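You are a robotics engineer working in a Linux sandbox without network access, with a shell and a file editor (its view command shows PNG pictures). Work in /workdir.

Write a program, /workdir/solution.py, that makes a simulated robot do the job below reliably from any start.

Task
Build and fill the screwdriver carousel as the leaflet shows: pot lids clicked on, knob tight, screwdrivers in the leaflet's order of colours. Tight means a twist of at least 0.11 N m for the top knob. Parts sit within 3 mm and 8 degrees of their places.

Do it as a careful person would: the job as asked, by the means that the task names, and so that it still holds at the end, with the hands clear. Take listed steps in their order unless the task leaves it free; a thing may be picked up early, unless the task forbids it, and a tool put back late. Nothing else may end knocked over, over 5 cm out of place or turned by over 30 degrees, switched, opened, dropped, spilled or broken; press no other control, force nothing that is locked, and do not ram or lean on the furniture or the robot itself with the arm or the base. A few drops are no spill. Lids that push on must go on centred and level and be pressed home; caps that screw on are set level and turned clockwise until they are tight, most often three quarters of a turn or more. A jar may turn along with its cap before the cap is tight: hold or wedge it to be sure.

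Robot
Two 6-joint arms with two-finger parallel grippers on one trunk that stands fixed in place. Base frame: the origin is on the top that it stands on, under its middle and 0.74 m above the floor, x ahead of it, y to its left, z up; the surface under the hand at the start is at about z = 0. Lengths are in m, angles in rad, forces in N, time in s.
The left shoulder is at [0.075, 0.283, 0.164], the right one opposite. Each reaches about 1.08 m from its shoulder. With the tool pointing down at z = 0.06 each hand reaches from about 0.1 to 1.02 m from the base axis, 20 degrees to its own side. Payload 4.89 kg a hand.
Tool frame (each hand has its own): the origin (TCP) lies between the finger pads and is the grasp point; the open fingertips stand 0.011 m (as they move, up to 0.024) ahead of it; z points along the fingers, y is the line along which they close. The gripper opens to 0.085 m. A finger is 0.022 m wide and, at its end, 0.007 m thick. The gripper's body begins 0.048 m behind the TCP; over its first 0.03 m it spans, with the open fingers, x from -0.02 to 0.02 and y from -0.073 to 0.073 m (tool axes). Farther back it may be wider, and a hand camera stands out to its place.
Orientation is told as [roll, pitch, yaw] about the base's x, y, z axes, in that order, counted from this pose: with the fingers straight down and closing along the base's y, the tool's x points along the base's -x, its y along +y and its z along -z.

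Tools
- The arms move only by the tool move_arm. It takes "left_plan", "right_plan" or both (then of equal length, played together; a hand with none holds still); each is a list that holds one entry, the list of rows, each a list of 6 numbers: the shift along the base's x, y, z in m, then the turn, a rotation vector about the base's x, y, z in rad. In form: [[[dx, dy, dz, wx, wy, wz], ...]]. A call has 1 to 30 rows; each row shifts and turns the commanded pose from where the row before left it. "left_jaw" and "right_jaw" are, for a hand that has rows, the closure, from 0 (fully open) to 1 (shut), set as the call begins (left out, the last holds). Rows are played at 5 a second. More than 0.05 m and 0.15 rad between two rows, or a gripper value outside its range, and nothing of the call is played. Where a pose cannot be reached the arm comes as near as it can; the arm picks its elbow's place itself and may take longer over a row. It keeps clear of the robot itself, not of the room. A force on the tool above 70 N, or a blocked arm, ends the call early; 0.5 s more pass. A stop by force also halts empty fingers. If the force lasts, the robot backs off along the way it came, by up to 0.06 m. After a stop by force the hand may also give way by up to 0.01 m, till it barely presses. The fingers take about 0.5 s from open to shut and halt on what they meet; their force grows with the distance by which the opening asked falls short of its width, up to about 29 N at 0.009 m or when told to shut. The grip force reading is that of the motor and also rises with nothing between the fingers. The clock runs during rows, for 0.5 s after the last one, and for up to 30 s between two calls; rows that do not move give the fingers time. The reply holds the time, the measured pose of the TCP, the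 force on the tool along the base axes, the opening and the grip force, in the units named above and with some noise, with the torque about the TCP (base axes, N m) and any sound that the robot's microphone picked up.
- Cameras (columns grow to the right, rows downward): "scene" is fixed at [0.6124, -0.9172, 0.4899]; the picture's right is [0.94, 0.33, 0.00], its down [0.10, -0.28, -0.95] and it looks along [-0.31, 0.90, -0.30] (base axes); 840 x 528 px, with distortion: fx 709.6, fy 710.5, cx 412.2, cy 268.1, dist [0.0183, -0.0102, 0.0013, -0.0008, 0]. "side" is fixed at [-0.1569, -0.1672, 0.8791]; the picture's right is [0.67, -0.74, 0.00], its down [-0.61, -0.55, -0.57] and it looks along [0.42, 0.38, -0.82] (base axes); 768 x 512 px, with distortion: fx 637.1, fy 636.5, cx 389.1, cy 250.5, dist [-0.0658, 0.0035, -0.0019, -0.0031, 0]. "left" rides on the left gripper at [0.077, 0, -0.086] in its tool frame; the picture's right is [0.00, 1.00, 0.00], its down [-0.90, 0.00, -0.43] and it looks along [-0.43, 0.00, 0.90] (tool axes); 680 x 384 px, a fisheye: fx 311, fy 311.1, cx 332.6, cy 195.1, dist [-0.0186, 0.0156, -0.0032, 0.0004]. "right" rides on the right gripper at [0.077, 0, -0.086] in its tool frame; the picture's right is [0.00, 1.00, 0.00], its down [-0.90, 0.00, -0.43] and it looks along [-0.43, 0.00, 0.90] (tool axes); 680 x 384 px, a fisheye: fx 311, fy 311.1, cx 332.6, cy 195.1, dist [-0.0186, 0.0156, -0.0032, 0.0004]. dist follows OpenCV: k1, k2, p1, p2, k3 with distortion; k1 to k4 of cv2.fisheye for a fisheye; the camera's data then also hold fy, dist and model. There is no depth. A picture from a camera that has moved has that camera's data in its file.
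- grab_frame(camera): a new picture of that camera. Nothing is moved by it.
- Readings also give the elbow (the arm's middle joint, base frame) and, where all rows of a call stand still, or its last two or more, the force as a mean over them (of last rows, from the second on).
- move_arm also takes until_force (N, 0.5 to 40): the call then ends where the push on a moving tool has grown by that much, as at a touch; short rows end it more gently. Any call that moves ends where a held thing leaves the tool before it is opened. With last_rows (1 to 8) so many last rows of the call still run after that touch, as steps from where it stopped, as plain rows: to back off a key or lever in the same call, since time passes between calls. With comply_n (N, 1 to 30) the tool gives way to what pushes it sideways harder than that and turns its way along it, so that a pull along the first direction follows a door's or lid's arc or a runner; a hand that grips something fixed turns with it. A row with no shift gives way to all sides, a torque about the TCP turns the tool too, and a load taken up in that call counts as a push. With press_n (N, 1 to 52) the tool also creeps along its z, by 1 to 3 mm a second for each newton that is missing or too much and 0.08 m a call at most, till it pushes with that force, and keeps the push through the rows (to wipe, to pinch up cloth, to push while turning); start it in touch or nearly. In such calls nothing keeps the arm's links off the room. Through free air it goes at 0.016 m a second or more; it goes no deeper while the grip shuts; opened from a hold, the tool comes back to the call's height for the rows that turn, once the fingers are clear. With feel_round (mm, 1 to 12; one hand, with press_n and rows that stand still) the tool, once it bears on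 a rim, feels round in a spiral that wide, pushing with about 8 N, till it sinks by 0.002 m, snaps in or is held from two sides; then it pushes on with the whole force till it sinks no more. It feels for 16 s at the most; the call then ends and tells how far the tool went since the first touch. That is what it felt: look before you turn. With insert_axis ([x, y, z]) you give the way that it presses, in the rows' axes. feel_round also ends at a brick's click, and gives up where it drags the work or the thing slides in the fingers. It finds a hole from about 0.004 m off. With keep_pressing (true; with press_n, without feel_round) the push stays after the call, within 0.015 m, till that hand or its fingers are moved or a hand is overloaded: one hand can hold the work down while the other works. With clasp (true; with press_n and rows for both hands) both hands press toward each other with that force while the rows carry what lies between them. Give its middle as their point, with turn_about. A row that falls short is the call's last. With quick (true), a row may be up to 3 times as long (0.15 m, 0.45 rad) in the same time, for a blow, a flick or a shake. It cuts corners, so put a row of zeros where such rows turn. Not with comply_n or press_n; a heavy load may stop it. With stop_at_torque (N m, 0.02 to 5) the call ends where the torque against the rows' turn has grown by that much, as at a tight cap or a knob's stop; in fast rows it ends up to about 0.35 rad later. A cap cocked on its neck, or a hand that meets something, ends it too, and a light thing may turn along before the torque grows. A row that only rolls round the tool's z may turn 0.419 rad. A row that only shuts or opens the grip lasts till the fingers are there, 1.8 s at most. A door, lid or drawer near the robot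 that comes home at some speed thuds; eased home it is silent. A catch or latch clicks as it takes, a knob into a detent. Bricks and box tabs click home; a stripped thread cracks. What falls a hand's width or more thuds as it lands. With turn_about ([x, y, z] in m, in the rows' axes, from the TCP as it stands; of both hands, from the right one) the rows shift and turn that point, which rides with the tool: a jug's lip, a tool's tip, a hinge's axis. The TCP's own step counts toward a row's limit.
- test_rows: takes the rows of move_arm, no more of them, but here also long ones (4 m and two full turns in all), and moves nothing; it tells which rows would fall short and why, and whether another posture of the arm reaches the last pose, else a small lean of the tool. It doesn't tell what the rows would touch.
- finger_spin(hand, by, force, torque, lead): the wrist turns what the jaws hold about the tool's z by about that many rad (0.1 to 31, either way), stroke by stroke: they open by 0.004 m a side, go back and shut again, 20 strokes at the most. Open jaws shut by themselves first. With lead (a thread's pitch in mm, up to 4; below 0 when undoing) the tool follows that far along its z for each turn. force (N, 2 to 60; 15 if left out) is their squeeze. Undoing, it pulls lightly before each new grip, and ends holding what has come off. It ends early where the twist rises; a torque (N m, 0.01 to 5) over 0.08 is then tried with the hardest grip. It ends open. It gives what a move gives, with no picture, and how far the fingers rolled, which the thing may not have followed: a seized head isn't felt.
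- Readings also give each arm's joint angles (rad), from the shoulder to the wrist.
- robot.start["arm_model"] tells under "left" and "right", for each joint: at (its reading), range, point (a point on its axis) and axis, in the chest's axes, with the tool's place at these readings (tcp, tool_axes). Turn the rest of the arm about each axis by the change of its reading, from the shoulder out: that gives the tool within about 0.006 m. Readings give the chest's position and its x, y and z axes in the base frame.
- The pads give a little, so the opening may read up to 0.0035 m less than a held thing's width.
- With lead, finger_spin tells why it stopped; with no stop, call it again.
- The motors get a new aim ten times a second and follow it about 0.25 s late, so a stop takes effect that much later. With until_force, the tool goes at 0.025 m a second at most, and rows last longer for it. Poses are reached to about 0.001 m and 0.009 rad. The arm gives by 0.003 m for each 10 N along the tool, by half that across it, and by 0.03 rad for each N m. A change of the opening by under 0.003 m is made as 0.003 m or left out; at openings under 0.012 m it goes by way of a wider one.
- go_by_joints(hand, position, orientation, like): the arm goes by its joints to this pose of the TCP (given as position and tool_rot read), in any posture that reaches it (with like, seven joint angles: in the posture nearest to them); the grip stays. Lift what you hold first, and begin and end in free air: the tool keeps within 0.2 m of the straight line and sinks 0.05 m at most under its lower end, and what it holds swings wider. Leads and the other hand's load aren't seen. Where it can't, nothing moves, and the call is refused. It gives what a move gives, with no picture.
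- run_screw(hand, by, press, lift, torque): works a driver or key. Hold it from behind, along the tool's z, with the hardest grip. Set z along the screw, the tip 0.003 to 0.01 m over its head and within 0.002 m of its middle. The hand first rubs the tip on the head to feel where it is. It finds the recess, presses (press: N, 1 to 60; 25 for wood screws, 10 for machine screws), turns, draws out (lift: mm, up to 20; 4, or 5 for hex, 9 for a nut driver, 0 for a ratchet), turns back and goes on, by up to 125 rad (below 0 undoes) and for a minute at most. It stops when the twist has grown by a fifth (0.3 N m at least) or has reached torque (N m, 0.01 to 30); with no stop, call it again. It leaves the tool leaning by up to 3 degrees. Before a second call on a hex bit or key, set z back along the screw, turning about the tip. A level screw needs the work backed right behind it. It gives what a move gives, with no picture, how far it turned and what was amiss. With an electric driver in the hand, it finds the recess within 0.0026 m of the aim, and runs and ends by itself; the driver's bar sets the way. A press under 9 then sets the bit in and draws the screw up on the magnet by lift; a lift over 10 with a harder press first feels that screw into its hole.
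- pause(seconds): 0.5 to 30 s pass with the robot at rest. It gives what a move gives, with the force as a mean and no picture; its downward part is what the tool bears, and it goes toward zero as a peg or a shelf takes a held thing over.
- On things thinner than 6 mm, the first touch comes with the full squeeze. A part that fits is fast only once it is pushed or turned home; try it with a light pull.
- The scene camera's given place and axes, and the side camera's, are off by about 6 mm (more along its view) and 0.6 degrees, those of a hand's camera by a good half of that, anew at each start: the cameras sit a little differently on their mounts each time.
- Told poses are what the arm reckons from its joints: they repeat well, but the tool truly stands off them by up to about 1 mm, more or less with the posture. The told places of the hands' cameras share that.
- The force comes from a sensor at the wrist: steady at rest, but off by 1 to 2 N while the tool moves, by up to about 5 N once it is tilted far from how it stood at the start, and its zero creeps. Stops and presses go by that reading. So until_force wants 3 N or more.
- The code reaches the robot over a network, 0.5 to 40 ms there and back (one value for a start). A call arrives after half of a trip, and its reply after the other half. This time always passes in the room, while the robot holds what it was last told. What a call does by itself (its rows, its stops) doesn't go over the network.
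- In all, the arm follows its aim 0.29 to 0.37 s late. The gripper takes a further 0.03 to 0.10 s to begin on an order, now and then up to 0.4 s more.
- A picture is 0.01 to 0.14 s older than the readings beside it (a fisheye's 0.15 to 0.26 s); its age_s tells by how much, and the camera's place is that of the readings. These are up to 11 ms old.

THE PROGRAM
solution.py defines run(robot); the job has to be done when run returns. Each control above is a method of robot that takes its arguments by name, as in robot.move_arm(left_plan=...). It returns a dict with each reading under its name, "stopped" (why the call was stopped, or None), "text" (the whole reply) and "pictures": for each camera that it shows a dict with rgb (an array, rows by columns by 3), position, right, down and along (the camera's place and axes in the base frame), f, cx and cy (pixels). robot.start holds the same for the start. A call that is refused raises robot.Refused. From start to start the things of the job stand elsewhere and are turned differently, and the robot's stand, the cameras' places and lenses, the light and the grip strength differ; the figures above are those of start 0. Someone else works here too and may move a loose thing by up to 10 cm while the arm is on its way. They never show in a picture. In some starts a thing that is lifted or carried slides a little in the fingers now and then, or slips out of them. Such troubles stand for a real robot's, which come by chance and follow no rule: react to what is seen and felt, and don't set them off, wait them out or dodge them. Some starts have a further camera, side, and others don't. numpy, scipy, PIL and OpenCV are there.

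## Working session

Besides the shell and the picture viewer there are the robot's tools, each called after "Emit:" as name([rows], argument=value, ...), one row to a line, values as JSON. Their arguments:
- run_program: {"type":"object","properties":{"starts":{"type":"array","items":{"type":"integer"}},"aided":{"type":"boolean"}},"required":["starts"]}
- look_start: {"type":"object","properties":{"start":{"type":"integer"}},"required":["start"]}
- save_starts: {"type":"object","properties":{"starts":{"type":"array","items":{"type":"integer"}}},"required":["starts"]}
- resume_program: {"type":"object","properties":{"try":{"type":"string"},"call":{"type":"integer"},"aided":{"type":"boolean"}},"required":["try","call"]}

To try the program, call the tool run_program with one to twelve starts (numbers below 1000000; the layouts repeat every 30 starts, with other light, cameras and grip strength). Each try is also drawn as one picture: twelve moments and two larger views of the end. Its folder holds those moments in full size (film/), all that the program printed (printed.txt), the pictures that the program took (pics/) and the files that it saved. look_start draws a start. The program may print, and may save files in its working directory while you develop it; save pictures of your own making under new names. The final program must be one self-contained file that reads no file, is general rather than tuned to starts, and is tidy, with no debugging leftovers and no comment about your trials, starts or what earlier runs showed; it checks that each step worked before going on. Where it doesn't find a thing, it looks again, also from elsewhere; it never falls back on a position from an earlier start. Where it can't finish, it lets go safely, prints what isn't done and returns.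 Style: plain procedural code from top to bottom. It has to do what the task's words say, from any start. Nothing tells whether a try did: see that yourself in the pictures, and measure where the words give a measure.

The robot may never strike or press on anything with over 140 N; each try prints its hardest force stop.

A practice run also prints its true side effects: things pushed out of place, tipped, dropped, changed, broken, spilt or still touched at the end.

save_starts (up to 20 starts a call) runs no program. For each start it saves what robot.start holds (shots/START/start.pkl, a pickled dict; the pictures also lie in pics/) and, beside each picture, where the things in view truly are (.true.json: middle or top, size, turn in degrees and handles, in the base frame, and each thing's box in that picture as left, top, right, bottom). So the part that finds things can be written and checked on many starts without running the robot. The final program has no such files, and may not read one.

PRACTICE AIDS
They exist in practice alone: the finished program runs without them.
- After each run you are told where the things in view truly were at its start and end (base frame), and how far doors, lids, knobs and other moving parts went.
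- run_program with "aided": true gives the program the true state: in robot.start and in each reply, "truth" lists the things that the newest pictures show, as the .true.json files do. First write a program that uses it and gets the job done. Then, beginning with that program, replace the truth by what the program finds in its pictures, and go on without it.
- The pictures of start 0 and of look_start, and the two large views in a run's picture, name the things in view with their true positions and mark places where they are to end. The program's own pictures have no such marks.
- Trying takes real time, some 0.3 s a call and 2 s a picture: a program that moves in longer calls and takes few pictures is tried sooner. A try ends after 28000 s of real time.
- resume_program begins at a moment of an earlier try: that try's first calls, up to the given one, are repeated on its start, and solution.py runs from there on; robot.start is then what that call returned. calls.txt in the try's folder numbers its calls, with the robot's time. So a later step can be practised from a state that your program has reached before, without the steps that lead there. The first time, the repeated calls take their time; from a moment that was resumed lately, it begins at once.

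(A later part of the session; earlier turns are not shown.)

Emit:
run_program(starts=[5,11,14,20,23,16], aided=true)

```text
start 5: the program ran to its end; ended at 1579 s after 738 calls; force stops 0; side effects: none; picture: runs/022_start5/film.png
truly, at the start (base frame, m): carousel foot middle [0.28, 0.111, 0.066], turned -84.0 degrees; thrust bearing middle [0.306, 0.421, 0.005], turned -22.0 degrees; lower turntable middle [0.45, 0.096, 0.013], turned -89.0 degrees; screw pot middle [0.127, 0.119, 0.012], turned 102.0 degrees; screw pot middle [0.206, -0.031, 0.012], turned 151.0 degrees; screw pot middle [0.38, -0.045, 0.012], turned -76.0 degrees; column middle [0.457, -0.003, 0.025], turned -106.0 degrees; holder disc middle [0.437, 0.277, 0.01], turned 105.0 degrees; red screwdriver middle [0.276, 0.317, 0.06], turned -80.0 degrees; orange screwdriver middle [0.24, 0.268, 0.06], turned -80.0 degrees; yellow screwdriver middle [0.291, 0.234, 0.06], turned -80.0 degrees; green screwdriver middle [0.226, 0.35, 0.06], turned -80.0 degrees; teal screwdriver middle [0.269, 0.358, 0.06], turned -80.0 degrees; blue screwdriver middle [0.233, 0.309, 0.06], turned -80.0 degrees; purple screwdriver middle [0.283, 0.275, 0.06], turned -80.0 degrees; pink screwdriver middle [0.247, 0.226, 0.06], turned -80.0 degrees
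truly, at the end (base frame, m): carousel foot middle [0.28, 0.111, 0.066], turned -84.0 degrees; thrust bearing middle [0.28, 0.111, 0.017], turned -81.0 degrees; lower turntable middle [0.279, 0.111, 0.034], turned -73.0 degrees; screw pot middle [0.448, 0.129, 0.012], turned -16.0 degrees; screw pot middle [0.206, -0.031, 0.012], turned 151.0 degrees; screw pot middle [0.38, -0.045, 0.012], turned -76.0 degrees; column middle [0.382, 0.127, 0.025], turned 94.0 degrees; holder disc middle [0.437, 0.278, 0.01], turned 105.0 degrees; red screwdriver middle [0.276, 0.317, 0.06], turned -80.0 degrees; orange screwdriver middle [0.24, 0.268, 0.06], turned -80.0 degrees; yellow screwdriver middle [0.291, 0.234, 0.06], turned -80.0 degrees; green screwdriver middle [0.226, 0.35, 0.06], turned -80.0 degrees; teal screwdriver middle [0.269, 0.358, 0.06], turned -80.0 degrees; blue screwdriver middle [0.233, 0.309, 0.06], turned -80.0 degrees; purple screwdriver middle [0.283, 0.275, 0.06], turned -80.0 degrees; pink screwdriver middle [0.247, 0.226, 0.06], turned -80.0 degrees

start 11: the program ran to its end; ended at 1812 s after 958 calls; force stops 0; side effects: rug sensor tipped; rug sensor was pushed out of place; picture: runs/022_start11/film.png
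truly, at the start (base frame, m): carousel foot middle [0.265, 0.12, 0.066], turned -91.0 degrees; thrust bearing middle [0.272, 0.453, 0.005], turned -159.0 degrees; lower turntable middle [0.44, 0.02, 0.013], turned -90.0 degrees; screw pot middle [0.114, 0.006, 0.012], turned -74.0 degrees; screw pot middle [0.106, 0.093, 0.012], turned 156.0 degrees; screw pot middle [0.46, 0.208, 0.012], turned -34.0 degrees; column middle [0.56, -0.099, 0.025], turned 104.0 degrees; holder disc middle [0.439, 0.322, 0.01], turned -2.0 degrees; red screwdriver middle [0.26, 0.352, 0.06], turned -92.0 degrees; orange screwdriver middle [0.214, 0.311, 0.06], turned -92.0 degrees; yellow screwdriver middle [0.257, 0.268, 0.06], turned -92.0 degrees; green screwdriver middle [0.217, 0.395, 0.06], turned -92.0 degrees; teal screwdriver middle [0.261, 0.394, 0.06], turned -92.0 degrees; blue screwdriver middle [0.216, 0.353, 0.06], turned -92.0 degrees; purple screwdriver middle [0.258, 0.31, 0.06], turned -92.0 degrees; pink screwdriver middle [0.213, 0.269, 0.06], turned -92.0 degrees
truly, at the end (base frame, m): carousel foot middle [0.265, 0.12, 0.066], turned -91.0 degrees; thrust bearing middle [0.265, 0.12, 0.017], turned 147.0 degrees; lower turntable middle [0.265, 0.12, 0.034], turned -69.0 degrees; screw pot middle [0.114, 0.006, 0.012], turned -74.0 degrees; screw pot middle [0.514, 0.129, 0.012], turned 68.0 degrees; screw pot middle [0.529, 0.153, 0.012], turned 5.0 degrees; column middle [0.406, 0.174, 0.025], turned -17.0 degrees; holder disc middle [0.439, 0.322, 0.01], turned -2.0 degrees; red screwdriver middle [0.26, 0.352, 0.06], turned -92.0 degrees; orange screwdriver middle [0.214, 0.311, 0.06], turned -92.0 degrees; yellow screwdriver middle [0.257, 0.268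, 0.06], turned -92.0 degrees; green screwdriver middle [0.217, 0.395, 0.06], turned -92.0 degrees; teal screwdriver middle [0.261, 0.394, 0.06], turned -92.0 degrees; blue screwdriver middle [0.216, 0.353, 0.06], turned -92.0 degrees; purple screwdriver middle [0.258, 0.31, 0.06], turned -92.0 degrees; pink screwdriver middle [0.213, 0.269, 0.06], turned -92.0 degrees

start 14: the program ran to its end; ended at 1663 s after 797 calls; force stops 0; side effects: none; picture: runs/022_start14/film.png
truly, at the start (base frame, m): carousel foot middle [0.273, 0.177, 0.066], turned -91.0 degrees; thrust bearing middle [0.301, 0.465, 0.005], turned 51.0 degrees; lower turntable middle [0.444, 0.114, 0.013], turned -97.0 degrees; screw pot middle [0.124, -0.005, 0.012], turned -142.0 degrees; screw pot middle [0.28, 0.024, 0.012], turned -125.0 degrees; screw pot middle [0.121, 0.114, 0.012], turned 169.0 degrees; column middle [0.538, -0.027, 0.025], turned 168.0 degrees; holder disc middle [0.399, 0.342, 0.01], turned -166.0 degrees; red screwdriver middle [0.227, 0.384, 0.06], turned -106.0 degrees; orange screwdriver middle [0.173, 0.356, 0.06], turned -106.0 degrees; yellow screwdriver middle [0.204, 0.304, 0.06], turned -106.0 degrees; green screwdriver middle [0.197, 0.437, 0.06], turned -106.0 degrees; teal screwdriver middle [0.239, 0.425, 0.06], turned -106.0 degrees; blue screwdriver middle [0.185, 0.396, 0.06], turned -106.0 degrees; purple screwdriver middle [0.216, 0.344, 0.06], turned -106.0 degrees; pink screwdriver middle [0.162, 0.316, 0.06], turned -106.0 degrees
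truly, at the end (base frame, m): carousel foot middle [0.273, 0.177, 0.066], turned -91.0 degrees; thrust bearing middle [0.273, 0.177, 0.017], turned -24.0 degrees; lower turntable middle [0.273, 0.176, 0.034], turned -85.0 degrees; screw pot middle [0.124, -0.005, 0.012], turned -142.0 degrees; screw pot middle [0.487, 0.154, 0.012], turned -49.0 degrees; screw pot middle [0.121, 0.114, 0.012], turned 169.0 degrees; column middle [0.369, 0.114, 0.025], turned -54.0 degrees; holder disc middle [0.399, 0.342, 0.01], turned -166.0 degrees; red screwdriver middle [0.227, 0.384, 0.06], turned -106.0 degrees; orange screwdriver middle [0.173, 0.356, 0.06], turned -106.0 degrees; yellow screwdriver middle [0.204, 0.304, 0.06], turned -106.0 degrees; green screwdriver middle [0.197, 0.437, 0.06], turned -106.0 degrees; teal screwdriver middle [0.239, 0.425, 0.06], turned -106.0 degrees; blue screwdriver middle [0.185, 0.396, 0.06], turned -106.0 degrees; purple screwdriver middle [0.216, 0.344, 0.06], turned -106.0 degrees; pink screwdriver middle [0.162, 0.316, 0.06], turned -106.0 degrees

start 20: the program ran to its end; ended at 1321 s after 666 calls; force stops 0; side effects: car pot is still touched; picture: runs/022_start20/film.png
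truly, at the start (base frame, m): carousel foot middle [0.28, 0.115, 0.066], turned -90.0 degrees; thrust bearing middle [0.194, 0.428, 0.005], turned -57.0 degrees; lower turntable middle [0.443, 0.06, 0.013], turned -90.0 degrees; screw pot middle [0.088, -0.007, 0.012], turned 113.0 degrees; screw pot middle [0.34, -0.016, 0.012], turned -14.0 degrees; screw pot middle [0.153, -0.086, 0.012], turned -9.0 degrees; column middle [0.516, 0.16, 0.025], turned 159.0 degrees; holder disc middle [0.446, 0.283, 0.01], turned -77.0 degrees; red screwdriver middle [0.261, 0.316, 0.06], turned -90.0 degrees; orange screwdriver middle [0.217, 0.274, 0.06], turned -90.0 degrees; yellow screwdriver middle [0.261, 0.232, 0.06], turned -90.0 degrees; green screwdriver middle [0.217, 0.358, 0.06], turned -90.0 degrees; teal screwdriver middle [0.261, 0.358, 0.06], turned -90.0 degrees; blue screwdriver middle [0.217, 0.316, 0.06], turned -90.0 degrees; purple screwdriver middle [0.261, 0.274, 0.06], turned -90.0 degrees; pink screwdriver middle [0.217, 0.232, 0.06], turned -90.0 degrees
truly, at the end (base frame, m): carousel foot middle [0.28, 0.115, 0.066], turned -90.0 degrees; thrust bearing middle [0.28, 0.115, 0.017], turned -146.0 degrees; lower turntable middle [0.28, 0.114, 0.034], turned -75.0 degrees; screw pot middle [0.088, -0.007, 0.012], turned 113.0 degrees; screw pot middle [0.091, 0.159, 0.243], turned 2.0 degrees; screw pot middle [0.153, -0.086, 0.012], turned -9.0 degrees; column middle [0.388, 0.121, 0.025], turned 104.0 degrees; holder disc middle [0.446, 0.283, 0.01], turned -77.0 degrees; red screwdriver middle [0.261, 0.316, 0.06], turned -90.0 degrees; orange screwdriver middle [0.217, 0.274, 0.06], turned -90.0 degrees; yellow screwdriver middle [0.261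, 0.232, 0.06], turned -90.0 degrees; green screwdriver middle [0.217, 0.358, 0.06], turned -90.0 degrees; teal screwdriver middle [0.261, 0.358, 0.06], turned -90.0 degrees; blue screwdriver middle [0.217, 0.316, 0.06], turned -90.0 degrees; purple screwdriver middle [0.261, 0.274, 0.06], turned -90.0 degrees; pink screwdriver middle [0.217, 0.232, 0.06], turned -90.0 degrees
Not done: pot, pot, pot, lid, lid, lid, column, disc, knob, green, yellow, orange, red, pink, purple, blue, teal (the arm fell short).

start 23: the program ran to its end; ended at 397 s after 210 calls; force stops 0; side effects: none; picture: runs/022_start23/film.png
truly, at the start (base frame, m): carousel foot middle [0.224, 0.115, 0.066], turned 88.0 degrees; thrust bearing middle [0.428, 0.239, 0.005], turned -153.0 degrees; lower turntable middle [0.452, 0.056, 0.013], turned -92.0 degrees; screw pot middle [0.397, 0.174, 0.012], turned 59.0 degrees; screw pot middle [0.338, 0.051, 0.012], turned -172.0 degrees; screw pot middle [0.2, -0.057, 0.012], turned -132.0 degrees; column middle [0.565, -0.101, 0.025], turned 92.0 degrees; holder disc middle [0.412, 0.427, 0.01], turned 112.0 degrees; red screwdriver middle [0.293, 0.324, 0.06], turned -103.0 degrees; orange screwdriver middle [0.24, 0.293, 0.06], turned -103.0 degrees; yellow screwdriver middle [0.273, 0.242, 0.06], turned -103.0 degrees; green screwdriver middle [0.259, 0.375, 0.06], turned -103.0 degrees; teal screwdriver middle [0.302, 0.365, 0.06], turned -103.0 degrees; blue screwdriver middle [0.25, 0.334, 0.06], turned -103.0 degrees; purple screwdriver middle [0.283, 0.283, 0.06], turned -103.0 degrees; pink screwdriver middle [0.23, 0.253, 0.06], turned -103.0 degrees
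truly, at the end (base frame, m): carousel foot middle [0.142, 0.164, 0.066], turned 86.0 degrees; thrust bearing middle [0.142, 0.164, 0.017], turned -143.0 degrees; lower turntable middle [0.142, 0.164, 0.034], turned -92.0 degrees; screw pot middle [0.397, 0.174, 0.012], turned 59.0 degrees; screw pot middle [0.338, 0.051, 0.012], turned -172.0 degrees; screw pot middle [0.2, -0.057, 0.012], turned -132.0 degrees; column middle [0.318, 0.23, 0.01], turned -37.0 degrees; holder disc middle [0.412, 0.427, 0.01], turned 112.0 degrees; red screwdriver middle [0.293, 0.324, 0.06], turned -103.0 degrees; orange screwdriver middle [0.24, 0.293, 0.06], turned -103.0 degrees; yellow screwdriver middle [0.273, 0.242, 0.06], turned -103.0 degrees; green screwdriver middle [0.259, 0.375, 0.06], turned -103.0 degrees; teal screwdriver middle [0.302, 0.365, 0.06], turned -103.0 degrees; blue screwdriver middle [0.25, 0.334, 0.06], turned -103.0 degrees; purple screwdriver middle [0.283, 0.283, 0.06], turned -103.0 degrees; pink screwdriver middle [0.23, 0.253, 0.06], turned -103.0 degrees
Not done: pot, pot, pot, lid, lid, lid, column, disc, knob, green, yellow, orange, red, pink, purple, blue, teal (stopped in row 5 (right hand): the held thing left the tool; the commanded pose is now the measured one).

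start 16: the program ran to its end; ended at 1301 s after 665 calls; force stops 0; side effects: none; picture: runs/022_start16/film.png
truly, at the start (base frame, m): carousel foot middle [0.231, 0.11, 0.066], turned -88.0 degrees; thrust bearing middle [0.423, 0.229, 0.005], turned -57.0 degrees; lower turntable middle [0.393, 0.06, 0.013], turned -90.0 degrees; screw pot middle [0.359, 0.226, 0.012], turned -162.0 degrees; screw pot middle [0.151, -0.056, 0.012], turned 14.0 degrees; screw pot middle [0.3, 0.238, 0.012], turned 179.0 degrees; column middle [0.357, -0.044, 0.025], turned -70.0 degrees; holder disc middle [0.386, 0.391, 0.01], turned -14.0 degrees; red screwdriver middle [0.226, 0.342, 0.06], turned -101.0 degrees; orange screwdriver middle [0.175, 0.309, 0.06], turned -101.0 degrees; yellow screwdriver middle [0.21, 0.26, 0.06], turned -101.0 degrees; green screwdriver middle [0.192, 0.392, 0.06], turned -101.0 degrees; teal screwdriver middle [0.235, 0.383, 0.06], turned -101.0 degrees; blue screwdriver middle [0.183, 0.351, 0.06], turned -101.0 degrees; purple screwdriver middle [0.218, 0.301, 0.06], turned -101.0 degrees; pink screwdriver middle [0.166, 0.268, 0.06], turned -101.0 degrees
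truly, at the end (base frame, m): carousel foot middle [0.231, 0.11, 0.066], turned -88.0 degrees; thrust bearing middle [0.231, 0.11, 0.017], turned -53.0 degrees; lower turntable middle [0.231, 0.11, 0.034], turned -83.0 degrees; screw pot middle [0.387, 0.125, 0.012], turned 104.0 degrees; screw pot middle [0.151, -0.056, 0.012], turned 14.0 degrees; screw pot middle [0.3, 0.238, 0.012], turned 179.0 degrees; column middle [0.404, 0.179, 0.025], turned -37.0 degrees; holder disc middle [0.386, 0.391, 0.01], turned -14.0 degrees; red screwdriver middle [0.226, 0.342, 0.06], turned -101.0 degrees; orange screwdriver middle [0.175, 0.309, 0.06], turned -101.0 degrees; yellow screwdriver middle [0.21, 0.26, 0.06], turned -101.0 degrees; green screwdriver middle [0.192, 0.392, 0.06], turned -101.0 degrees; teal screwdriver middle [0.235, 0.383, 0.06], turned -101.0 degrees; blue screwdriver middle [0.183, 0.351, 0.06], turned -101.0 degrees; purple screwdriver middle [0.218, 0.301, 0.06], turned -101.0 degrees; pink screwdriver middle [0.166, 0.268, 0.06], turned -101.0 degrees
```

```bash
cd /workdir && for s in 5 11 14 20 23 16; do echo "=== $s"; grep -E "^(== STEP|!!|  GOT2| ok (stand_up|lay_clear)|  fallen)" runs/022_start$s/log.txt | cut -c1-150; done
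```

```text
=== 5
== STEP bearing t 57.0 call 33
== STEP turntable t 156.0 call 73
== STEP column call 93
!! pick RuntimeError stopped in row 8 (right hand): the held thing left the tool; the commanded pose is now the measured one
  GOT2 HELD [0.4 0.5 0.1] tilt 0
!! DROP column [423.  194.9   0. ]
  fallen [385.5 166.4  11. ] 24 0.80 ERR [ 0.5 -0.6] z0 -4 tilt 90 yaw -67.0
!! pick RuntimeError it was not at its place
  fallen [385.5 166.4  11. ] 24 0.87 ERR [ 0.5 -0.6] z0 -4 tilt 90 yaw -67.0
 ok lay_clear
  fallen [420. 150.  11.] 100 0.87 ERR [0. 0.] z0 -4 tilt 90 yaw -171.0
!! pick RuntimeError stopped in row 5 (right hand): the held thing left the tool; the commanded pose is now the measured one
  fallen [420. 147.  11.] 100 0.87 ERR [0. 0.] z0 -4 tilt 90 yaw -169.0
 ok stand_up
  GOT2 HELD [0.3 0.5 0.4] tilt 0
!! DROP column [378.6 132.4   0. ]
  fallen [381.6 226.9  11. ] 152 0.68 ERR [-0.4 -0.1] z0 -4 tilt 90 yaw -116.0
!! pick RuntimeError it was not at its place
  fallen [381.6 226.9  11. ] 152 0.77 ERR [-0.4 -0.1] z0 -4 tilt 90 yaw -116.0
 ok lay_clear
  fallen [421.5 150.   11. ] 92 0.86 ERR [0.5 0. ] z0 -4 tilt 90 yaw -176.0
 ok stand_up
  GOT2 HELD [ 0.3  0.1 -0.4] tilt 0
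== STEP pot call 313
  GOT2 HELD [ 0.5 -0.  -0.7] tilt 0
!! DROP pot [507. 196.   0.]
  fallen [508.5 250.   14. ] 0 0.66 ERR [ 3.5 -0. ] z0 -4 tilt 92 yaw -4.0
!! pick RuntimeError it was not at its place
  fallen [507.  248.5  14. ] 164 0.70 ERR [ 2.  -1.5] z0 -4 tilt 92 yaw -4.0
 ok lay_clear
  fallen [478.5 160.   14. ] 100 0.87 ERR [ 0.5 -1. ] z0 -3 tilt 91 yaw 18.0
 ok stand_up
  GOT2 HELD [ 0.  -0.3  0. ] tilt 0
!! DROP pot [447.4 129.    0. ]
  fallen [511.9 189.   14. ] 0 0.68 
!! pick RuntimeError it was not at its place
  fallen [508.9 187.5  14. ] 0 0.80 
 ok lay_clear
  fallen [481.5 160.   14. ] 0 0.81 ERR [0.5 0. ] z0 0 tilt 180 yaw 163.0
  fallen [480.  161.5  14. ] 44 0.78 ERR [0.  0.5] z0 -2 tilt 90 yaw 135.0
 ok stand_up
!! pick RuntimeError it does not stand upright
  fallen [480.  161.5  14. ] 44 0.86 ERR [0.  0.5] z0 -2 tilt 90 yaw 135.0
 ok lay_clear
  fallen [480. 160.  14.] 108 0.87 ERR [0. 0.] z0 -2 tilt 90 yaw -165.0
 ok stand_up
  GOT2 HELD [-0.2  0.3 -0.4] tilt 0
!! DROP pot [484.  115.2   0. ]
  fallen [527.5 163.2  14. ] 0 0.70 ERR [-4.5  0.2] z0 -2 tilt 150 yaw 98.0
!! pick RuntimeError it was not at its place
  fallen [527.5 163.2  14. ] 0 0.76 ERR [-4.5  0.2] z0 -2 tilt 150 yaw 98.0
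!! pick RuntimeError the grip missed
  fallen [527.5 164.7  14. ] 0 0.75 ERR [-4.5  0.7] z0 -2 tilt 152 yaw 102.0
 ok lay_clear
  fallen [495. 169.  14.] 0 0.80 ERR [0. 0.] z0 0 tilt 180 yaw 136.0
!! pick RuntimeError the arm fell short
  fallen [496.5 169.   14. ] 0 0.81 ERR [1.5 0. ] z0 0 tilt 180 yaw 136.0
  fallen [481.5 160.   14. ] 44 0.79 ERR [-0.5 -1. ] z0 -6 tilt 90 yaw -45.0
 ok stand_up
!! pick RuntimeError it does not stand upright
  fallen [481.5 160.   14. ] 44 0.86 ERR [-0.5 -1. ] z0 -6 tilt 90 yaw -45.0
 ok lay_clear
  fallen [480.  161.5  14. ] 104 0.86 ERR [-1.   0.5] z0 -6 tilt 90 yaw 15.0
 ok stand_up
  GOT2 HELD [-0.1 -0.1 -0.4] tilt 0
=== 11
== STEP bearing t 58.6 call 33
== STEP turntable t 158.3 call 73
== STEP column call 106
  GOT2 HELD [ 1.3  0.1 -0.3] tilt 0
!! DROP column [414.8 213.9   0. ]
!! pick RuntimeError something was moved
  fallen [437.3 234.9  11. ] 44 0.74 ERR [-0.7 -0.1] z0 -4 tilt 90 yaw 133.0
!! pick RuntimeError it was not at its place
  fallen [437.3 234.9  11. ] 44 0.79 ERR [-0.7 -0.1] z0 -4 tilt 90 yaw 133.0
 ok lay_clear
  fallen [383.  211.5  11. ] 0 0.85 ERR [1.  0.5] z0 -4 tilt 90 yaw 89.0
 ok stand_up
  GOT2 HELD [0.8 0.  0.5] tilt 0
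!! DROP column [422.1 226.    0. ]
  fallen [416.1 217.   11. ] 48 0.81 ERR [ 0.1 -1. ] z0 -4 tilt 90 yaw 139.0
!! pick RuntimeError it was not at its place
  fallen [416.1 217.   11. ] 48 0.85 ERR [ 0.1 -1. ] z0 -4 tilt 90 yaw 139.0
 ok lay_clear
  fallen [380. 210.  11.] 92 0.86 ERR [0. 0.] z0 -4 tilt 90 yaw -177.0
 ok stand_up
  GOT2 HELD [ 0.7  0.2 -0.4] tilt 0
== STEP pot call 307
  GOT2 HELD [-0.5 -0.2 -0.2] tilt 0
!! DROP pot [427. 106.   0.]
  fallen [500.5 130.   14. ] 44 0.65 ERR [-1.5 -1. ] z0 -6 tilt 90 yaw 142.0
!! pick RuntimeError it was not at its place
  fallen [500.5 130.   14. ] 44 0.75 ERR [-1.5 -1. ] z0 -6 tilt 90 yaw 142.0
 ok lay_clear
  fallen [401.5  67.   14. ] 32 0.80 ERR [-0.5  0. ] z0 -5 tilt 90 yaw 118.0
 ok stand_up
  GOT2 HELD [ 0.3 -0.3  0.5] tilt 0
!! DROP pot [430.9  37.3   0. ]
  fallen [516.4 107.8  14. ] 0 0.67 ERR [4.4 0.8] z0 0 tilt 180 yaw 53.0
!! pick RuntimeError it was not at its place
  fallen [511.9 106.3  14. ] 0 0.79 ERR [-0.1 -0.7] z0 0 tilt 180 yaw 53.0
!! pick RuntimeError the grip missed
  fallen [511.9 107.8  14. ] 0 0.80 
 ok lay_clear
  fallen [400.  70.  14.] 0 0.79 ERR [0. 0.] z0 0 tilt 180 yaw -8.0
  fallen [401.5  70.   14. ] 44 0.72 ERR [ 0.5 -1. ] z0 -2 tilt 90 yaw -50.0
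 ok stand_up
!! pick RuntimeError it does not stand upright
  fallen [401.5  71.5  14. ] 44 0.80 ERR [0.5 0.5] z0 -2 tilt 90 yaw -50.0
 ok stand_up
  GOT2 HELD [0.3 0.6 0.5] tilt 0
!! DROP pot [444.9  67.1   0. ]
  fallen [512.4 127.1  14. ] 60 0.59 ERR [-1.6 -1.9] z0 0 tilt 180 yaw 68.0
  fallen [512.5 127.   14. ] 48 0.56 ERR [-1.5 -2. ] z0 0 tilt 180 yaw 68.0
  fallen [ 497.5 -108.5   14. ] 0 0.61 ERR [ -16.5 -237.5] z0 0 tilt 180 yaw 68.0
!! pick RuntimeError it was not at its place
  fallen [ 499.  -111.5   14. ] 0 0.61 ERR [ -15.  -240.5] z0 0 tilt 180 yaw 68.0
!! pick RuntimeError the fingers met something
  fallen [ 499.  -111.5   14. ] 0 0.61 ERR [ -15.  -240.5] z0 0 tilt 180 yaw 68.0
!! pick RuntimeError the grip missed
  fallen [ 499.  -114.5   14. ] 0 0.56 ERR [ -15.  -243.5] z0 0 tilt 180 yaw 68.0
  fallen [ 499.  -111.5   14. ] 0 0.51 ERR [ -15.  -240.5] z0 0 tilt 180 yaw 68.0
  fallen [512.5 127.   14. ] 48 0.56 ERR [-1.5 -2. ] z0 0 tilt 180 yaw 68.0
  fallen [ 497.5 -113.    14. ] 0 0.63 ERR [ -16.5 -242. ] z0 0 tilt 180 yaw 68.0
!! pick RuntimeError it was not at its place
  fallen [ 499.  -114.5   14. ] 0 0.56 ERR [ -15.  -243.5] z0 0 tilt 180 yaw 68.0
  fallen [ 499.  -111.5   14. ] 0 0.50 ERR [ -15.  -240.5] z0 0 tilt 180 yaw 68.0
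  fallen [512.5 127.   14. ] 48 0.56 ERR [-1.5 -2. ] z0 0 tilt 180 yaw 68.0
  fallen [ 497.5 -111.5   14. ] 0 0.63 ERR [ -16.5 -240.5] z0 0 tilt 180 yaw 68.0
!! pick RuntimeError it was not at its place
  fallen [ 499.  -114.5   14. ] 0 0.55 ERR [ -15.  -243.5] z0 0 tilt 180 yaw 68.0
  fallen [ 497.5 -111.5   14. ] 0 0.50 ERR [ -16.5 -240.5] z0 0 tilt 180 yaw 68.0
  fallen [511. 127.  14.] 48 0.56 ERR [-3. -2.] z0 0 tilt 180 yaw 68.0
  fallen [ 497.5 -113.    14. ] 0 0.64 ERR [ -16.5 -242. ] z0 0 tilt 180 yaw 68.0
!! pick RuntimeError it was not at its place
  fallen [ 499.  -114.5   14. ] 0 0.56 ERR [ -15.  -243.5] z0 0 tilt 180 yaw 68.0
  fallen [ 499.  -111.5   14. ] 0 0.51 ERR [ -15.  -240.5] z0 0 tilt 180 yaw 68.0
  fallen [514. 127.  14.] 60 0.55 ERR [ 0. -2.] z0 0 tilt 180 yaw 68.0
  fallen [ 497.5 -113.    14. ] 0 0.63 ERR [ -16.5 -242. ] z0 0 tilt 180 yaw 68.0
!! pick RuntimeError it was not at its place
  fallen [ 499.  -114.5   14. ] 0 0.57 ERR [ -15.  -243.5] z0 0 tilt 180 yaw 68.0
  fallen [ 499.  -111.5   14. ] 0 0.52 ERR [ -15.  -240.5] z0 0 tilt 180 yaw 68.0
  fallen [512.5 127.   14. ] 48 0.56 ERR [-1.5 -2. ] z0 0 tilt 180 yaw 68.0
  fallen [ 497.5 -113.    14. ] 0 0.64 ERR [ -16.5 -242. ] z0 0 tilt 180 yaw 68.0
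!! pick RuntimeError it was not at its place
  fallen [ 499.  -114.5   14. ] 0 0.56 ERR [ -15.  -243.5] z0 0 tilt 180 yaw 68.0
  fallen [ 499.  -111.5   14. ] 0 0.51 ERR [ -15.  -240.5] z0 0 tilt 180 yaw 68.0
  fallen [512.5 127.   14. ] 56 0.57 ERR [-1.5 -2. ] z0 0 tilt 180 yaw 68.0
  fallen [ 497.5 -111.5   14. ] 0 0.65 ERR [ -16.5 -240.5] z0 0 tilt 180 yaw 68.0
!! pick RuntimeError it was not at its place
  fallen [ 499.  -114.5   14. ] 0 0.56 ERR [ -15.  -243.5] z0 0 tilt 180 yaw 68.0
  fallen [ 499.  -111.5   14. ] 0 0.50 ERR [ -15.  -240.5] z0 0 tilt 180 yaw 68.0
  fallen [512.5 127.   14. ] 48 0.56 ERR [-1.5 -2. ] z0 0 tilt 180 yaw 68.0
  fallen [ 497.5 -113.    14. ] 0 0.63 ERR [ -16.5 -242. ] z0 0 tilt 180 yaw 68.0
!! pick RuntimeError it was not at its place
!! GAVE UP
=== 14
== STEP bearing t 56.6 call 33
== STEP turntable t 113.3 call 54
== STEP column call 80
  GOT2 HELD [ 0.7 -0.3 -0.5] tilt 0
!! DROP column [427.9 171.3   0. ]
  fallen [393.4 178.8  11. ] 40 0.78 ERR [-0.6 -0.2] z0 -4 tilt 90 yaw -49.0
!! pick RuntimeError it was not at its place
  fallen [393.4 178.8  11. ] 40 0.85 ERR [-0.6 -0.2] z0 -4 tilt 90 yaw -49.0
 ok lay_clear
  fallen [410. 130.  11.] 84 0.83 ERR [0. 1.] z0 -4 tilt 90 yaw -5.0
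!! pick RuntimeError stopped in row 5 (right hand): the held thing left the tool; the commanded pose is now the measured one
  fallen [417.5 131.5  11. ] 84 0.81 ERR [-0.5  0.5] z0 -4 tilt 90 yaw -8.0
 ok stand_up
  GOT2 HELD [ 0.7 -0.8  0.6] tilt 0
!! DROP column [400.   86.1   0. ]
  fallen [448.   59.1  11. ] 168 0.76 ERR [1.  0.1] z0 -4 tilt 90 yaw -101.0
!! pick RuntimeError it was not at its place
  fallen [446.5  59.1  11. ] 168 0.85 ERR [-0.5  0.1] z0 -4 tilt 90 yaw -101.0
 ok lay_clear
  fallen [410. 130.  11.] 76 0.83 ERR [0. 1.] z0 -4 tilt 90 yaw -12.0
 ok stand_up
  GOT2 HELD [ 0.9 -0.4  0.3] tilt 0
== STEP pot call 293
  GOT2 HELD [ 0.3 -0.7  0.1] tilt 0
!! DROP pot [482.  148.4   0. ]
  fallen [527.  203.9  14. ] 0 0.68 
!! pick RuntimeError it was not at its place
  fallen [527.  203.9  14. ] 0 0.74 
!! pick RuntimeError the grip missed
  fallen [528.5 203.9  14. ] 0 0.73 
!! pick RuntimeError the grip missed
  fallen [551.  173.9  14. ] 0 0.15 
  fallen [504.5 254.9  14. ] 0 0.71 
!! pick RuntimeError it was not at its place
  fallen [504.5 254.9  14. ] 0 0.79 
 ok lay_clear
  fallen [450. 180.  14.] 0 0.79 ERR [-1.  0.] z0 0 tilt 180 yaw -5.0
  fallen [454.5 178.5  14. ] 44 0.73 ERR [-0.5 -0.5] z0 -4 tilt 90 yaw 140.0
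 ok stand_up
!! pick RuntimeError it does not stand upright
  fallen [454.5 178.5  14. ] 44 0.83 ERR [-0.5 -0.5] z0 -4 tilt 90 yaw 140.0
 ok lay_clear
  fallen [450.  181.5  14. ] 120 0.83 ERR [ 0.  -0.5] z0 -4 tilt 90 yaw -153.0
 ok stand_up
  GOT2 HELD [ 0.5  0.1 -0.1] tilt 0
!! DROP pot [428.2 219.4   0. ]
  fallen [516.7 264.4  14. ] 0 0.64 ERR [-3.3 -0.6] z0 0 tilt 180 yaw 114.0
!! pick RuntimeError it was not at its place
  fallen [519.7 264.4  14. ] 0 0.79 ERR [-0.3 -0.6] z0 0 tilt 180 yaw 114.0
 ok lay_clear
  fallen [450. 180.  14.] 0 0.79 ERR [0. 0.] z0 0 tilt 180 yaw -142.0
  fallen [448.5 186.   14. ] 44 0.74 ERR [-0.5  0. ] z0 -5 tilt 90 yaw 140.0
 ok stand_up
!! pick RuntimeError it does not stand upright
  fallen [448.5 186.   14. ] 44 0.83 ERR [-0.5  0. ] z0 -5 tilt 90 yaw 140.0
 ok lay_clear
  fallen [451.5 183.   14. ] 120 0.84 ERR [-0.5  0. ] z0 -6 tilt 90 yaw -151.0
 ok stand_up
  GOT2 HELD [-0.5 -0.9  0.1] tilt 0
!! DROP pot [493.6 168.8   0. ]
  fallen [510.1 213.8  14. ] 0 0.70 
!! pick RuntimeError it was not at its place
  fallen [510.1 213.8  14. ] 0 0.78 
!! pick RuntimeError the grip missed
  fallen [510.1 213.8  14. ] 0 0.78 ERR [-0.9  0.8] z0 0 tilt 180 yaw 60.0
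 ok lay_clear
  fallen [450.  181.5  14. ] 0 0.79 
  fallen [448.5 183.   14. ] 44 0.75 ERR [-0.5 -1. ] z0 -4 tilt 90 yaw -40.0
 ok stand_up
!! pick RuntimeError it does not stand upright
  fallen [448.5 183.   14. ] 44 0.81 ERR [-0.5 -1. ] z0 -4 tilt 90 yaw -40.0
 ok lay_clear
  fallen [448.5 181.5  14. ] 120 0.83 ERR [-0.5  0.5] z0 -3 tilt 90 yaw 28.0
 ok stand_up
  GOT2 HELD [ 0.  -0.6 -0.1] tilt 0
=== 20
== STEP bearing t 56.1 call 34
!! pick RuntimeError the arm fell short
== STEP turntable t 164.0 call 80
== STEP column call 114
  GOT2 HELD [ 0.4  0.4 -0.1] tilt 0
!! DROP column [401.1 130.8   0. ]
  fallen [377.1 156.3  11. ] 156 0.83 ERR [ 0.1 -0.7] z0 -4 tilt 90 yaw 67.0
!! pick RuntimeError it was not at its place
  fallen [377.1 156.3  11. ] 156 0.88 ERR [ 0.1 -0.7] z0 -4 tilt 90 yaw 67.0
 ok lay_clear
  fallen [420.  90.  11.] 96 0.85 ERR [-1.  0.] z0 -4 tilt 90 yaw -174.0
 ok stand_up
  GOT2 HELD [1.  0.1 0.6] tilt 0
!! DROP column [376.7  77.8   0. ]
  fallen [420.2  52.3  11. ] 128 0.75 ERR [ 0.2 -0.7] z0 -4 tilt 90 yaw 36.0
!! pick RuntimeError it was not at its place
  fallen [418.7  52.3  11. ] 128 0.85 ERR [-1.3 -0.7] z0 -4 tilt 90 yaw 36.0
 ok lay_clear
  fallen [420.  90.  11.] 100 0.84 ERR [-1. -1.] z0 -4 tilt 90 yaw -172.0
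 ok stand_up
  GOT2 HELD [ 0.8 -0.1  0.1] tilt 0
== STEP pot call 313
  GOT2 HELD [0.2 0.5 0.1] tilt 0
!! DROP pot [155.  177.4   0. ]
  fallen [183.5 276.4  14. ] 0 0.76 ERR [-1.5  1.4] z0 0 tilt 180 yaw -89.0
!! pick RuntimeError it was not at its place
  fallen [183.5 273.4  14. ] 0 0.83 ERR [-1.5 -1.6] z0 0 tilt 180 yaw -89.0
!! pick RuntimeError the grip missed
  fallen [183.5 273.4  14. ] 0 0.83 ERR [-1.5 -0.6] z0 0 tilt 180 yaw -89.0
 ok lay_clear
  fallen [128.5 141.5  14. ] 0 0.81 ERR [-1.5 -1.5] z0 0 tilt 180 yaw 1.0
  fallen [127.  141.5  14. ] 92 0.78 ERR [ 0.  -1.5] z0 -2 tilt 90 yaw -175.0
 ok stand_up
!! pick RuntimeError it does not stand upright
  fallen [127.  141.5  14. ] 92 0.85 ERR [ 0.  -1.5] z0 -2 tilt 90 yaw -175.0
 ok lay_clear
  fallen [130. 140.  14.] 136 0.84 ERR [ 0. -1.] z0 -2 tilt 90 yaw -132.0
!! pick RuntimeError the arm fell short
  fallen [130. 140.  14.] 136 0.86 ERR [ 0. -1.] z0 -2 tilt 90 yaw -132.0
!! pick RuntimeError the grip missed
  fallen [128.5 140.   14. ] 136 0.86 ERR [-0.5 -1. ] z0 -2 tilt 90 yaw -133.0
  fallen [128.5 140.   14. ] 0 0.76 
 ok stand_up
!! pick RuntimeError it does not stand upright
  fallen [128.5 138.5  14. ] 0 0.81 
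 ok lay_clear
  fallen [128.5 140.   14. ] 0 0.82 
!! pick RuntimeError the arm fell short
  fallen [128.5 140.   14. ] 0 0.82 
 ok lay_clear
  fallen [128.5 140.   14. ] 0 0.82 ERR [-1.5 -1. ] z0 0 tilt 180 yaw -166.0
  fallen [128.5 141.5  14. ] 92 0.77 ERR [-1.5 -1.5] z0 -3 tilt 90 yaw 5.0
 ok stand_up
!! pick RuntimeError it does not stand upright
  fallen [128.5 141.5  14. ] 92 0.84 ERR [-1.5 -1.5] z0 -3 tilt 90 yaw 5.0
 ok lay_clear
  fallen [130.  138.5  14. ] 108 0.86 ERR [-1.  -1.5] z0 -3 tilt 90 yaw -162.0
 ok stand_up
  GOT2 HELD [-0.2  0.2  0.3] tilt 0
=== 23
== STEP bearing t 55.4 call 33
== STEP turntable t 144.7 call 85
== STEP column call 104
  GOT2 HELD [-2.3  0.4 -2.3] tilt 2
!! DROP column [325.1 148.2   0. ]
  fallen [364.1 131.7  11. ] 0 0.82 ERR [ 2.1 -0.3] z0 -4 tilt 90 yaw 89.0
!! pick RuntimeError it was not at its place
  fallen [364.1 131.7  11. ] 0 0.87 ERR [ 2.1 -0.3] z0 -4 tilt 90 yaw 89.0
 ok lay_clear
  fallen [290.  118.5  11. ] 28 0.85 ERR [ 1.  -0.5] z0 -4 tilt 90 yaw 120.0
 ok stand_up
=== 16
== STEP bearing t 56.0 call 33
== STEP turntable t 114.0 call 56
!! pick RuntimeError it was not at its place
!! pick RuntimeError stopped in row 6 (right hand): the held thing left the tool; the commanded pose is now the measured one
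== STEP column call 116
  GOT2 HELD [0.2 0.3 0.6] tilt 0
!! DROP column [378.1  95.    0. ]
  fallen [388.6  56.   11. ] 44 0.74 ERR [ 0.6 -1. ] z0 -4 tilt 90 yaw 136.0
!! pick RuntimeError it was not at its place
  fallen [388.6  57.5  11. ] 44 0.83 ERR [0.6 0.5] z0 -4 tilt 90 yaw 136.0
 ok lay_clear
  fallen [380. 140.  11.] 104 0.86 ERR [0. 0.] z0 -4 tilt 90 yaw -166.0
!! pick RuntimeError stopped in row 9 (right hand): the held thing left the tool; the commanded pose is now the measured one
  fallen [359. 170.  11.] 100 0.56 ERR [  2. -13.] z0 -4 tilt 90 yaw 12.0
  fallen [356. 185.  11.] 100 0.78 ERR [-1.  2.] z0 -4 tilt 90 yaw 12.0
!! pick RuntimeError it was not at its place
  fallen [357.5 182.   11. ] 100 0.85 ERR [ 0.5 -1. ] z0 -4 tilt 90 yaw 12.0
 ok lay_clear
  fallen [380. 140.  11.] 100 0.84 ERR [0. 0.] z0 -4 tilt 90 yaw 10.0
 ok stand_up
  GOT2 HELD [ 0.6 -0.3 -0.2] tilt 180
!! DROP column [348.1 171.7   0. ]
  fallen [313.6 197.2  11. ] 168 0.78 ERR [-1.4  0.2] z0 -4 tilt 90 yaw 76.0
!! pick RuntimeError it was not at its place
  fallen [315.1 197.2  11. ] 168 0.81 ERR [0.1 0.2] z0 -4 tilt 90 yaw 76.0
 ok lay_clear
  fallen [380.  141.5  11. ] 76 0.84 ERR [1.  0.5] z0 -4 tilt 90 yaw -12.0
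 ok stand_up
!! pick RuntimeError something was moved
  GOT2 HELD [ 0.9 -0.1 -0.4] tilt 180
== STEP pot call 361
  GOT2 HELD [ 0.7 -0.   0.1] tilt 0
!! DROP pot [371.5 124.2   0. ]
!! pick RuntimeError something was moved
  GOT2 HELD [-0.2  0.7 -0.5] tilt 0
!! DROP pot [337.4  65.5   0. ]
  fallen [404.9 140.5  14. ] 0 0.69 ERR [-1.1  0.5] z0 0 tilt 180 yaw 30.0
!! pick RuntimeError it was not at its place
  fallen [406.4 140.5  14. ] 0 0.81 ERR [0.4 0.5] z0 0 tilt 180 yaw 30.0
 ok lay_clear
  fallen [380.  80.  14.] 0 0.79 ERR [0. 0.] z0 0 tilt 180 yaw 30.0
  fallen [383.  80.  14.] 44 0.71 ERR [-1. -1.] z0 -4 tilt 90 yaw -35.0
 ok stand_up
!! pick RuntimeError it does not stand upright
  fallen [383.  80.  14.] 52 0.81 ERR [-1. -1.] z0 -4 tilt 90 yaw -35.0
 ok stand_up
  GOT2 HELD [0.3 0.1 0.3] tilt 0
!! DROP pot [416.7 106.    0. ]
  fallen [470.7 179.5  14. ] 0 0.62 ERR [-2.3 -0.5] z0 0 tilt 180 yaw -72.0
!! pick RuntimeError it was not at its place
  fallen [470.7 179.5  14. ] 0 0.75 ERR [-2.3 -0.5] z0 0 tilt 180 yaw -72.0
!! pick RuntimeError the grip missed
  fallen [470.7 179.5  14. ] 0 0.76 ERR [-2.3 -0.5] z0 0 tilt 180 yaw -72.0
 ok lay_clear
  fallen [380.   78.5  14. ] 0 0.79 
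  fallen [380.  80.  14.] 52 0.71 ERR [-1.  0.] z0 -3 tilt 90 yaw 145.0
 ok stand_up
!! pick RuntimeError it does not stand upright
  fallen [380.  80.  14.] 52 0.80 ERR [-1.  0.] z0 -3 tilt 90 yaw 145.0
 ok stand_up
  GOT2 HELD [-0.1  0.4 -0. ] tilt 0
```

```bash
cd /workdir && grep -B7 "fell short" runs/022_start20/log.txt | cut -c1-200; grep -B5 "fell short" runs/022_start5/log.txt | cut -c1-200; echo; for f in runs/0{1,2}*/log.txt; do awk '/== STEP/{k=$3} / ok pick/{print "pick",k} /^!!.*left the tool/{print "slip",k,$2}' $f; done | sed -E 's/(green|yellow|orange|red|pink|purple|blue|teal)/driver/' | sort | uniq -c
```

```text
  plan [194.5 425.5   0. ] h145/28 cost 529 gaps [(-5, [217, 358, 31, 44]), (-3, [262, 359, 8, 114])] vague 85 leaf 211 spare 56
  plan [194.5 425.5   0. ] h155/0 cost 98 gaps [(3, [60, 420, 78, 240]), (4, [217, 358, 31, 44])] vague 67 leaf 276 spare 2
   mv c35 t71 [241.5  93.4 178. ] h210/0 d [ 0.2 -0.1 -0.6] F [ 0.4 -0.5 -0.8] Tz -0.01 w85.3  
   mv c36 t74 [279.8 114.6 178. ] h155/0 d [ 0.1  0.3 -0.6] F [-0.  -0.4 -0.4] Tz 0.01 w45.2  
   mv c37 t76 [194.5 425.5 178. ] h155/0 d [ 0.  -0.2 -0.3] F [-0.  -0.2 -0.2] Tz 0.0 w45.2  
  pic 12
  find pink False [217.  231.1   6. ] 0.01 1
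!! pick RuntimeError the arm fell short
--
  fallen [130. 140.  14.] 136 0.84 ERR [ 0. -1.] z0 -2 tilt 90 yaw -132.0
  plan [130. 140.  14.] h136/-42 cost 19 gaps [(28, [60, 420, 78, 240]), (48, [217, 231, 31, 44])] vague 89 leaf 345 spare 155
   mv c447 t858 [135.4  97.6 178. ] h-80/-15 d [ 0.  -0.1  0.6] F [-0.7 -0.8 -0.1] Tz -0.06 w84.8  
   mv c448 t860 [279.4 113.5 178. ] h-80/-15 d [0.4 0.2 0. ] F [-0.4 -0.5  0.6] Tz -0.08 w39.3  
   mv c450 t868 [279.4 113.5 178. ] h136/-42 d [-0.1 -0.3  0.2] F [-0.4  1.  -2.3] Tz -0.04 w39.3  
   mv c451 t870 [116.8 152.7 178. ] h136/-42 d [-0.1 -0.2  0.2] F [-0.5  0.8 -1.9] Tz -0.06 w39.3  
   mv c451 t870 [116.8 152.7 178.1] h136/-42 d [-0.1 -0.2  0.1] F [-0.5  0.8 -1.9] Tz -0.06 w39.3  
!! pick RuntimeError the arm fell short
--
   mv c531 t1037 [135.4  97.6 166.1] h-80/-15 d [-0.1 -0.2 -0.3] F [-0.4 -0.6  0.2] Tz -0.02 w85.3  
  pic 90
  fallen [128.5 140.   14. ] 0 0.82 
  plan [128.5 140.   14. ] h180/-42 cost 2140 gaps [(-21, [0, 0, 30, 900]), (23, [0, 0, 66, 110])] vague 61 leaf 363 spare 297
   mv c533 t1038 [135.4  97.6 178. ] h-80/-15 d [ 0.   0.  -0.1] F [-0.1 -1.2  0.2] Tz -0.04 w85.3  
   mv c534 t1040 [279.4 113.5 178. ] h-80/-15 d [ 0.4  0.  -0.7] F [-0.1 -0.1  0.7] Tz -0.05 w38.7  
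   mv c536 t1048 [279.4 113.5 178. ] h180/-42 d [-0.4  0.   0.2] F [-1.   0.2 -1.3] Tz -0.02 w38.7  
!! pick RuntimeError the arm fell short
   mv c623 t1311 [459.2 103.3 178. ] h-80/-15 d [ 0.6  0.5 -0.1] F [ 0.6 -2.8  0.3] Tz -0.08 w85.2  
   mv c624 t1313 [279.5 111.3 178. ] h-80/-15 d [ 0.6 -0.1 -0.3] F [ 0.1 -2.5  0.1] Tz -0.07 w39.3  
   mv c626 t1322 [279.5 111.3 178. ] h180/-42 d [ 0.5  0.2 -0.3] F [ 1.2 -1.6 -0.4] Tz 0.14 w39.3  
   mv c627 t1324 [476.7 169.  178. ] h180/-42 d [ 0.6 -0.1 -0.2] F [ 1.6 -0.4 -0.6] Tz 0.04 w39.3  
   mv c627 t1324 [476.7 169.  177.9] h180/-42 d [ 0.6 -0.1 -0.1] F [ 1.6 -0.4 -0.6] Tz 0.04 w39.3  
!! pick RuntimeError the arm fell short

     30 pick bearing
     56 pick column
     12 pick disc
    157 pick driver
     24 pick knob
     48 pick lid
     77 pick pot
     30 pick turntable
      2 slip bearing pick
      8 slip column pick
      3 slip pot pick
      3 slip turntable pick
      1 slip turntable put
```

```bash
cd /workdir && python3 t8.py 022_start11 && cat t8.py && for f in runs/0{1,2}*/log.txt; do awk -v f=$f '/== STEP/{k=$3} /jaws 0 ->/{n++} /mv c/{t=$3} /^!!.*left the tool/{print f, k, "grip#" n, t}' $f; done
```

```text
from dev import *
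def mosaic(run,k=.62):
    D=load(run); pics=[pic_of(D,n) for n in range(12)]
    G=grid(WORK_MIDDLE+5*UP,350,1/k)[::-1]; out=np.zeros(G.shape,np.uint8); best=np.full(G.shape[:2],1e9)
    for p in pics[:8]:
        px=project(p,G); d=np.linalg.norm(G[...,:2]-p['eye'][:2],axis=2)+1e6*(sample(p['clear'],px)<.99)
        m=d<np.minimum(best,1e5); out[m]=sample(raw(p),px)[m]; best[m]=d[m]
    for t in D['pics'][-1]['loose'] if len(D['pics'])>12 and 0 else (D['pics'][12]['loose'] if len(D['pics'])>12 else D['S']['loose']):
        if t['place'] is not None and t['kind'] not in COLOURS:
            q=(int((t['place'][0]-310+350)*k),int((190+350-t['place'][1])*k)); cv2.circle(out,q,int(22*k),(0,0,255),1); cv2.putText(out,t['kind'][:3],(q[0]+10,q[1]-8),0,.4,(0,0,255),1)
    return out
if __name__=='__main__':
    sheet([mosaic(r) for r in sys.argv[1:]],'v/a.png',3,435,sys.argv[1:])
runs/015_start0/log.txt bearing grip#1 t96
runs/015_start0/log.txt turntable grip#3 t535
runs/016_start0/log.txt column grip#9 t668
runs/016_start1/log.txt turntable grip#2 t161
runs/017_start5/log.txt pot grip#3 t188
runs/017_start5/log.txt pot grip#4 t213
runs/017_start9/log.txt turntable grip#2 t142
runs/018_start5/log.txt column grip#29 t951
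runs/018_start9/log.txt column grip#28 t1011
runs/019_start16/log.txt pot grip#4 t237
runs/021_start14/log.txt bearing grip#1 t86
runs/021_start23/log.txt column grip#6 t373
runs/022_start14/log.txt column grip#5 t293
runs/022_start16/log.txt turntable grip#2 t161
runs/022_start16/log.txt column grip#6 t349
runs/022_start5/log.txt column grip#4 t212
runs/022_start5/log.txt column grip#7 t356
```

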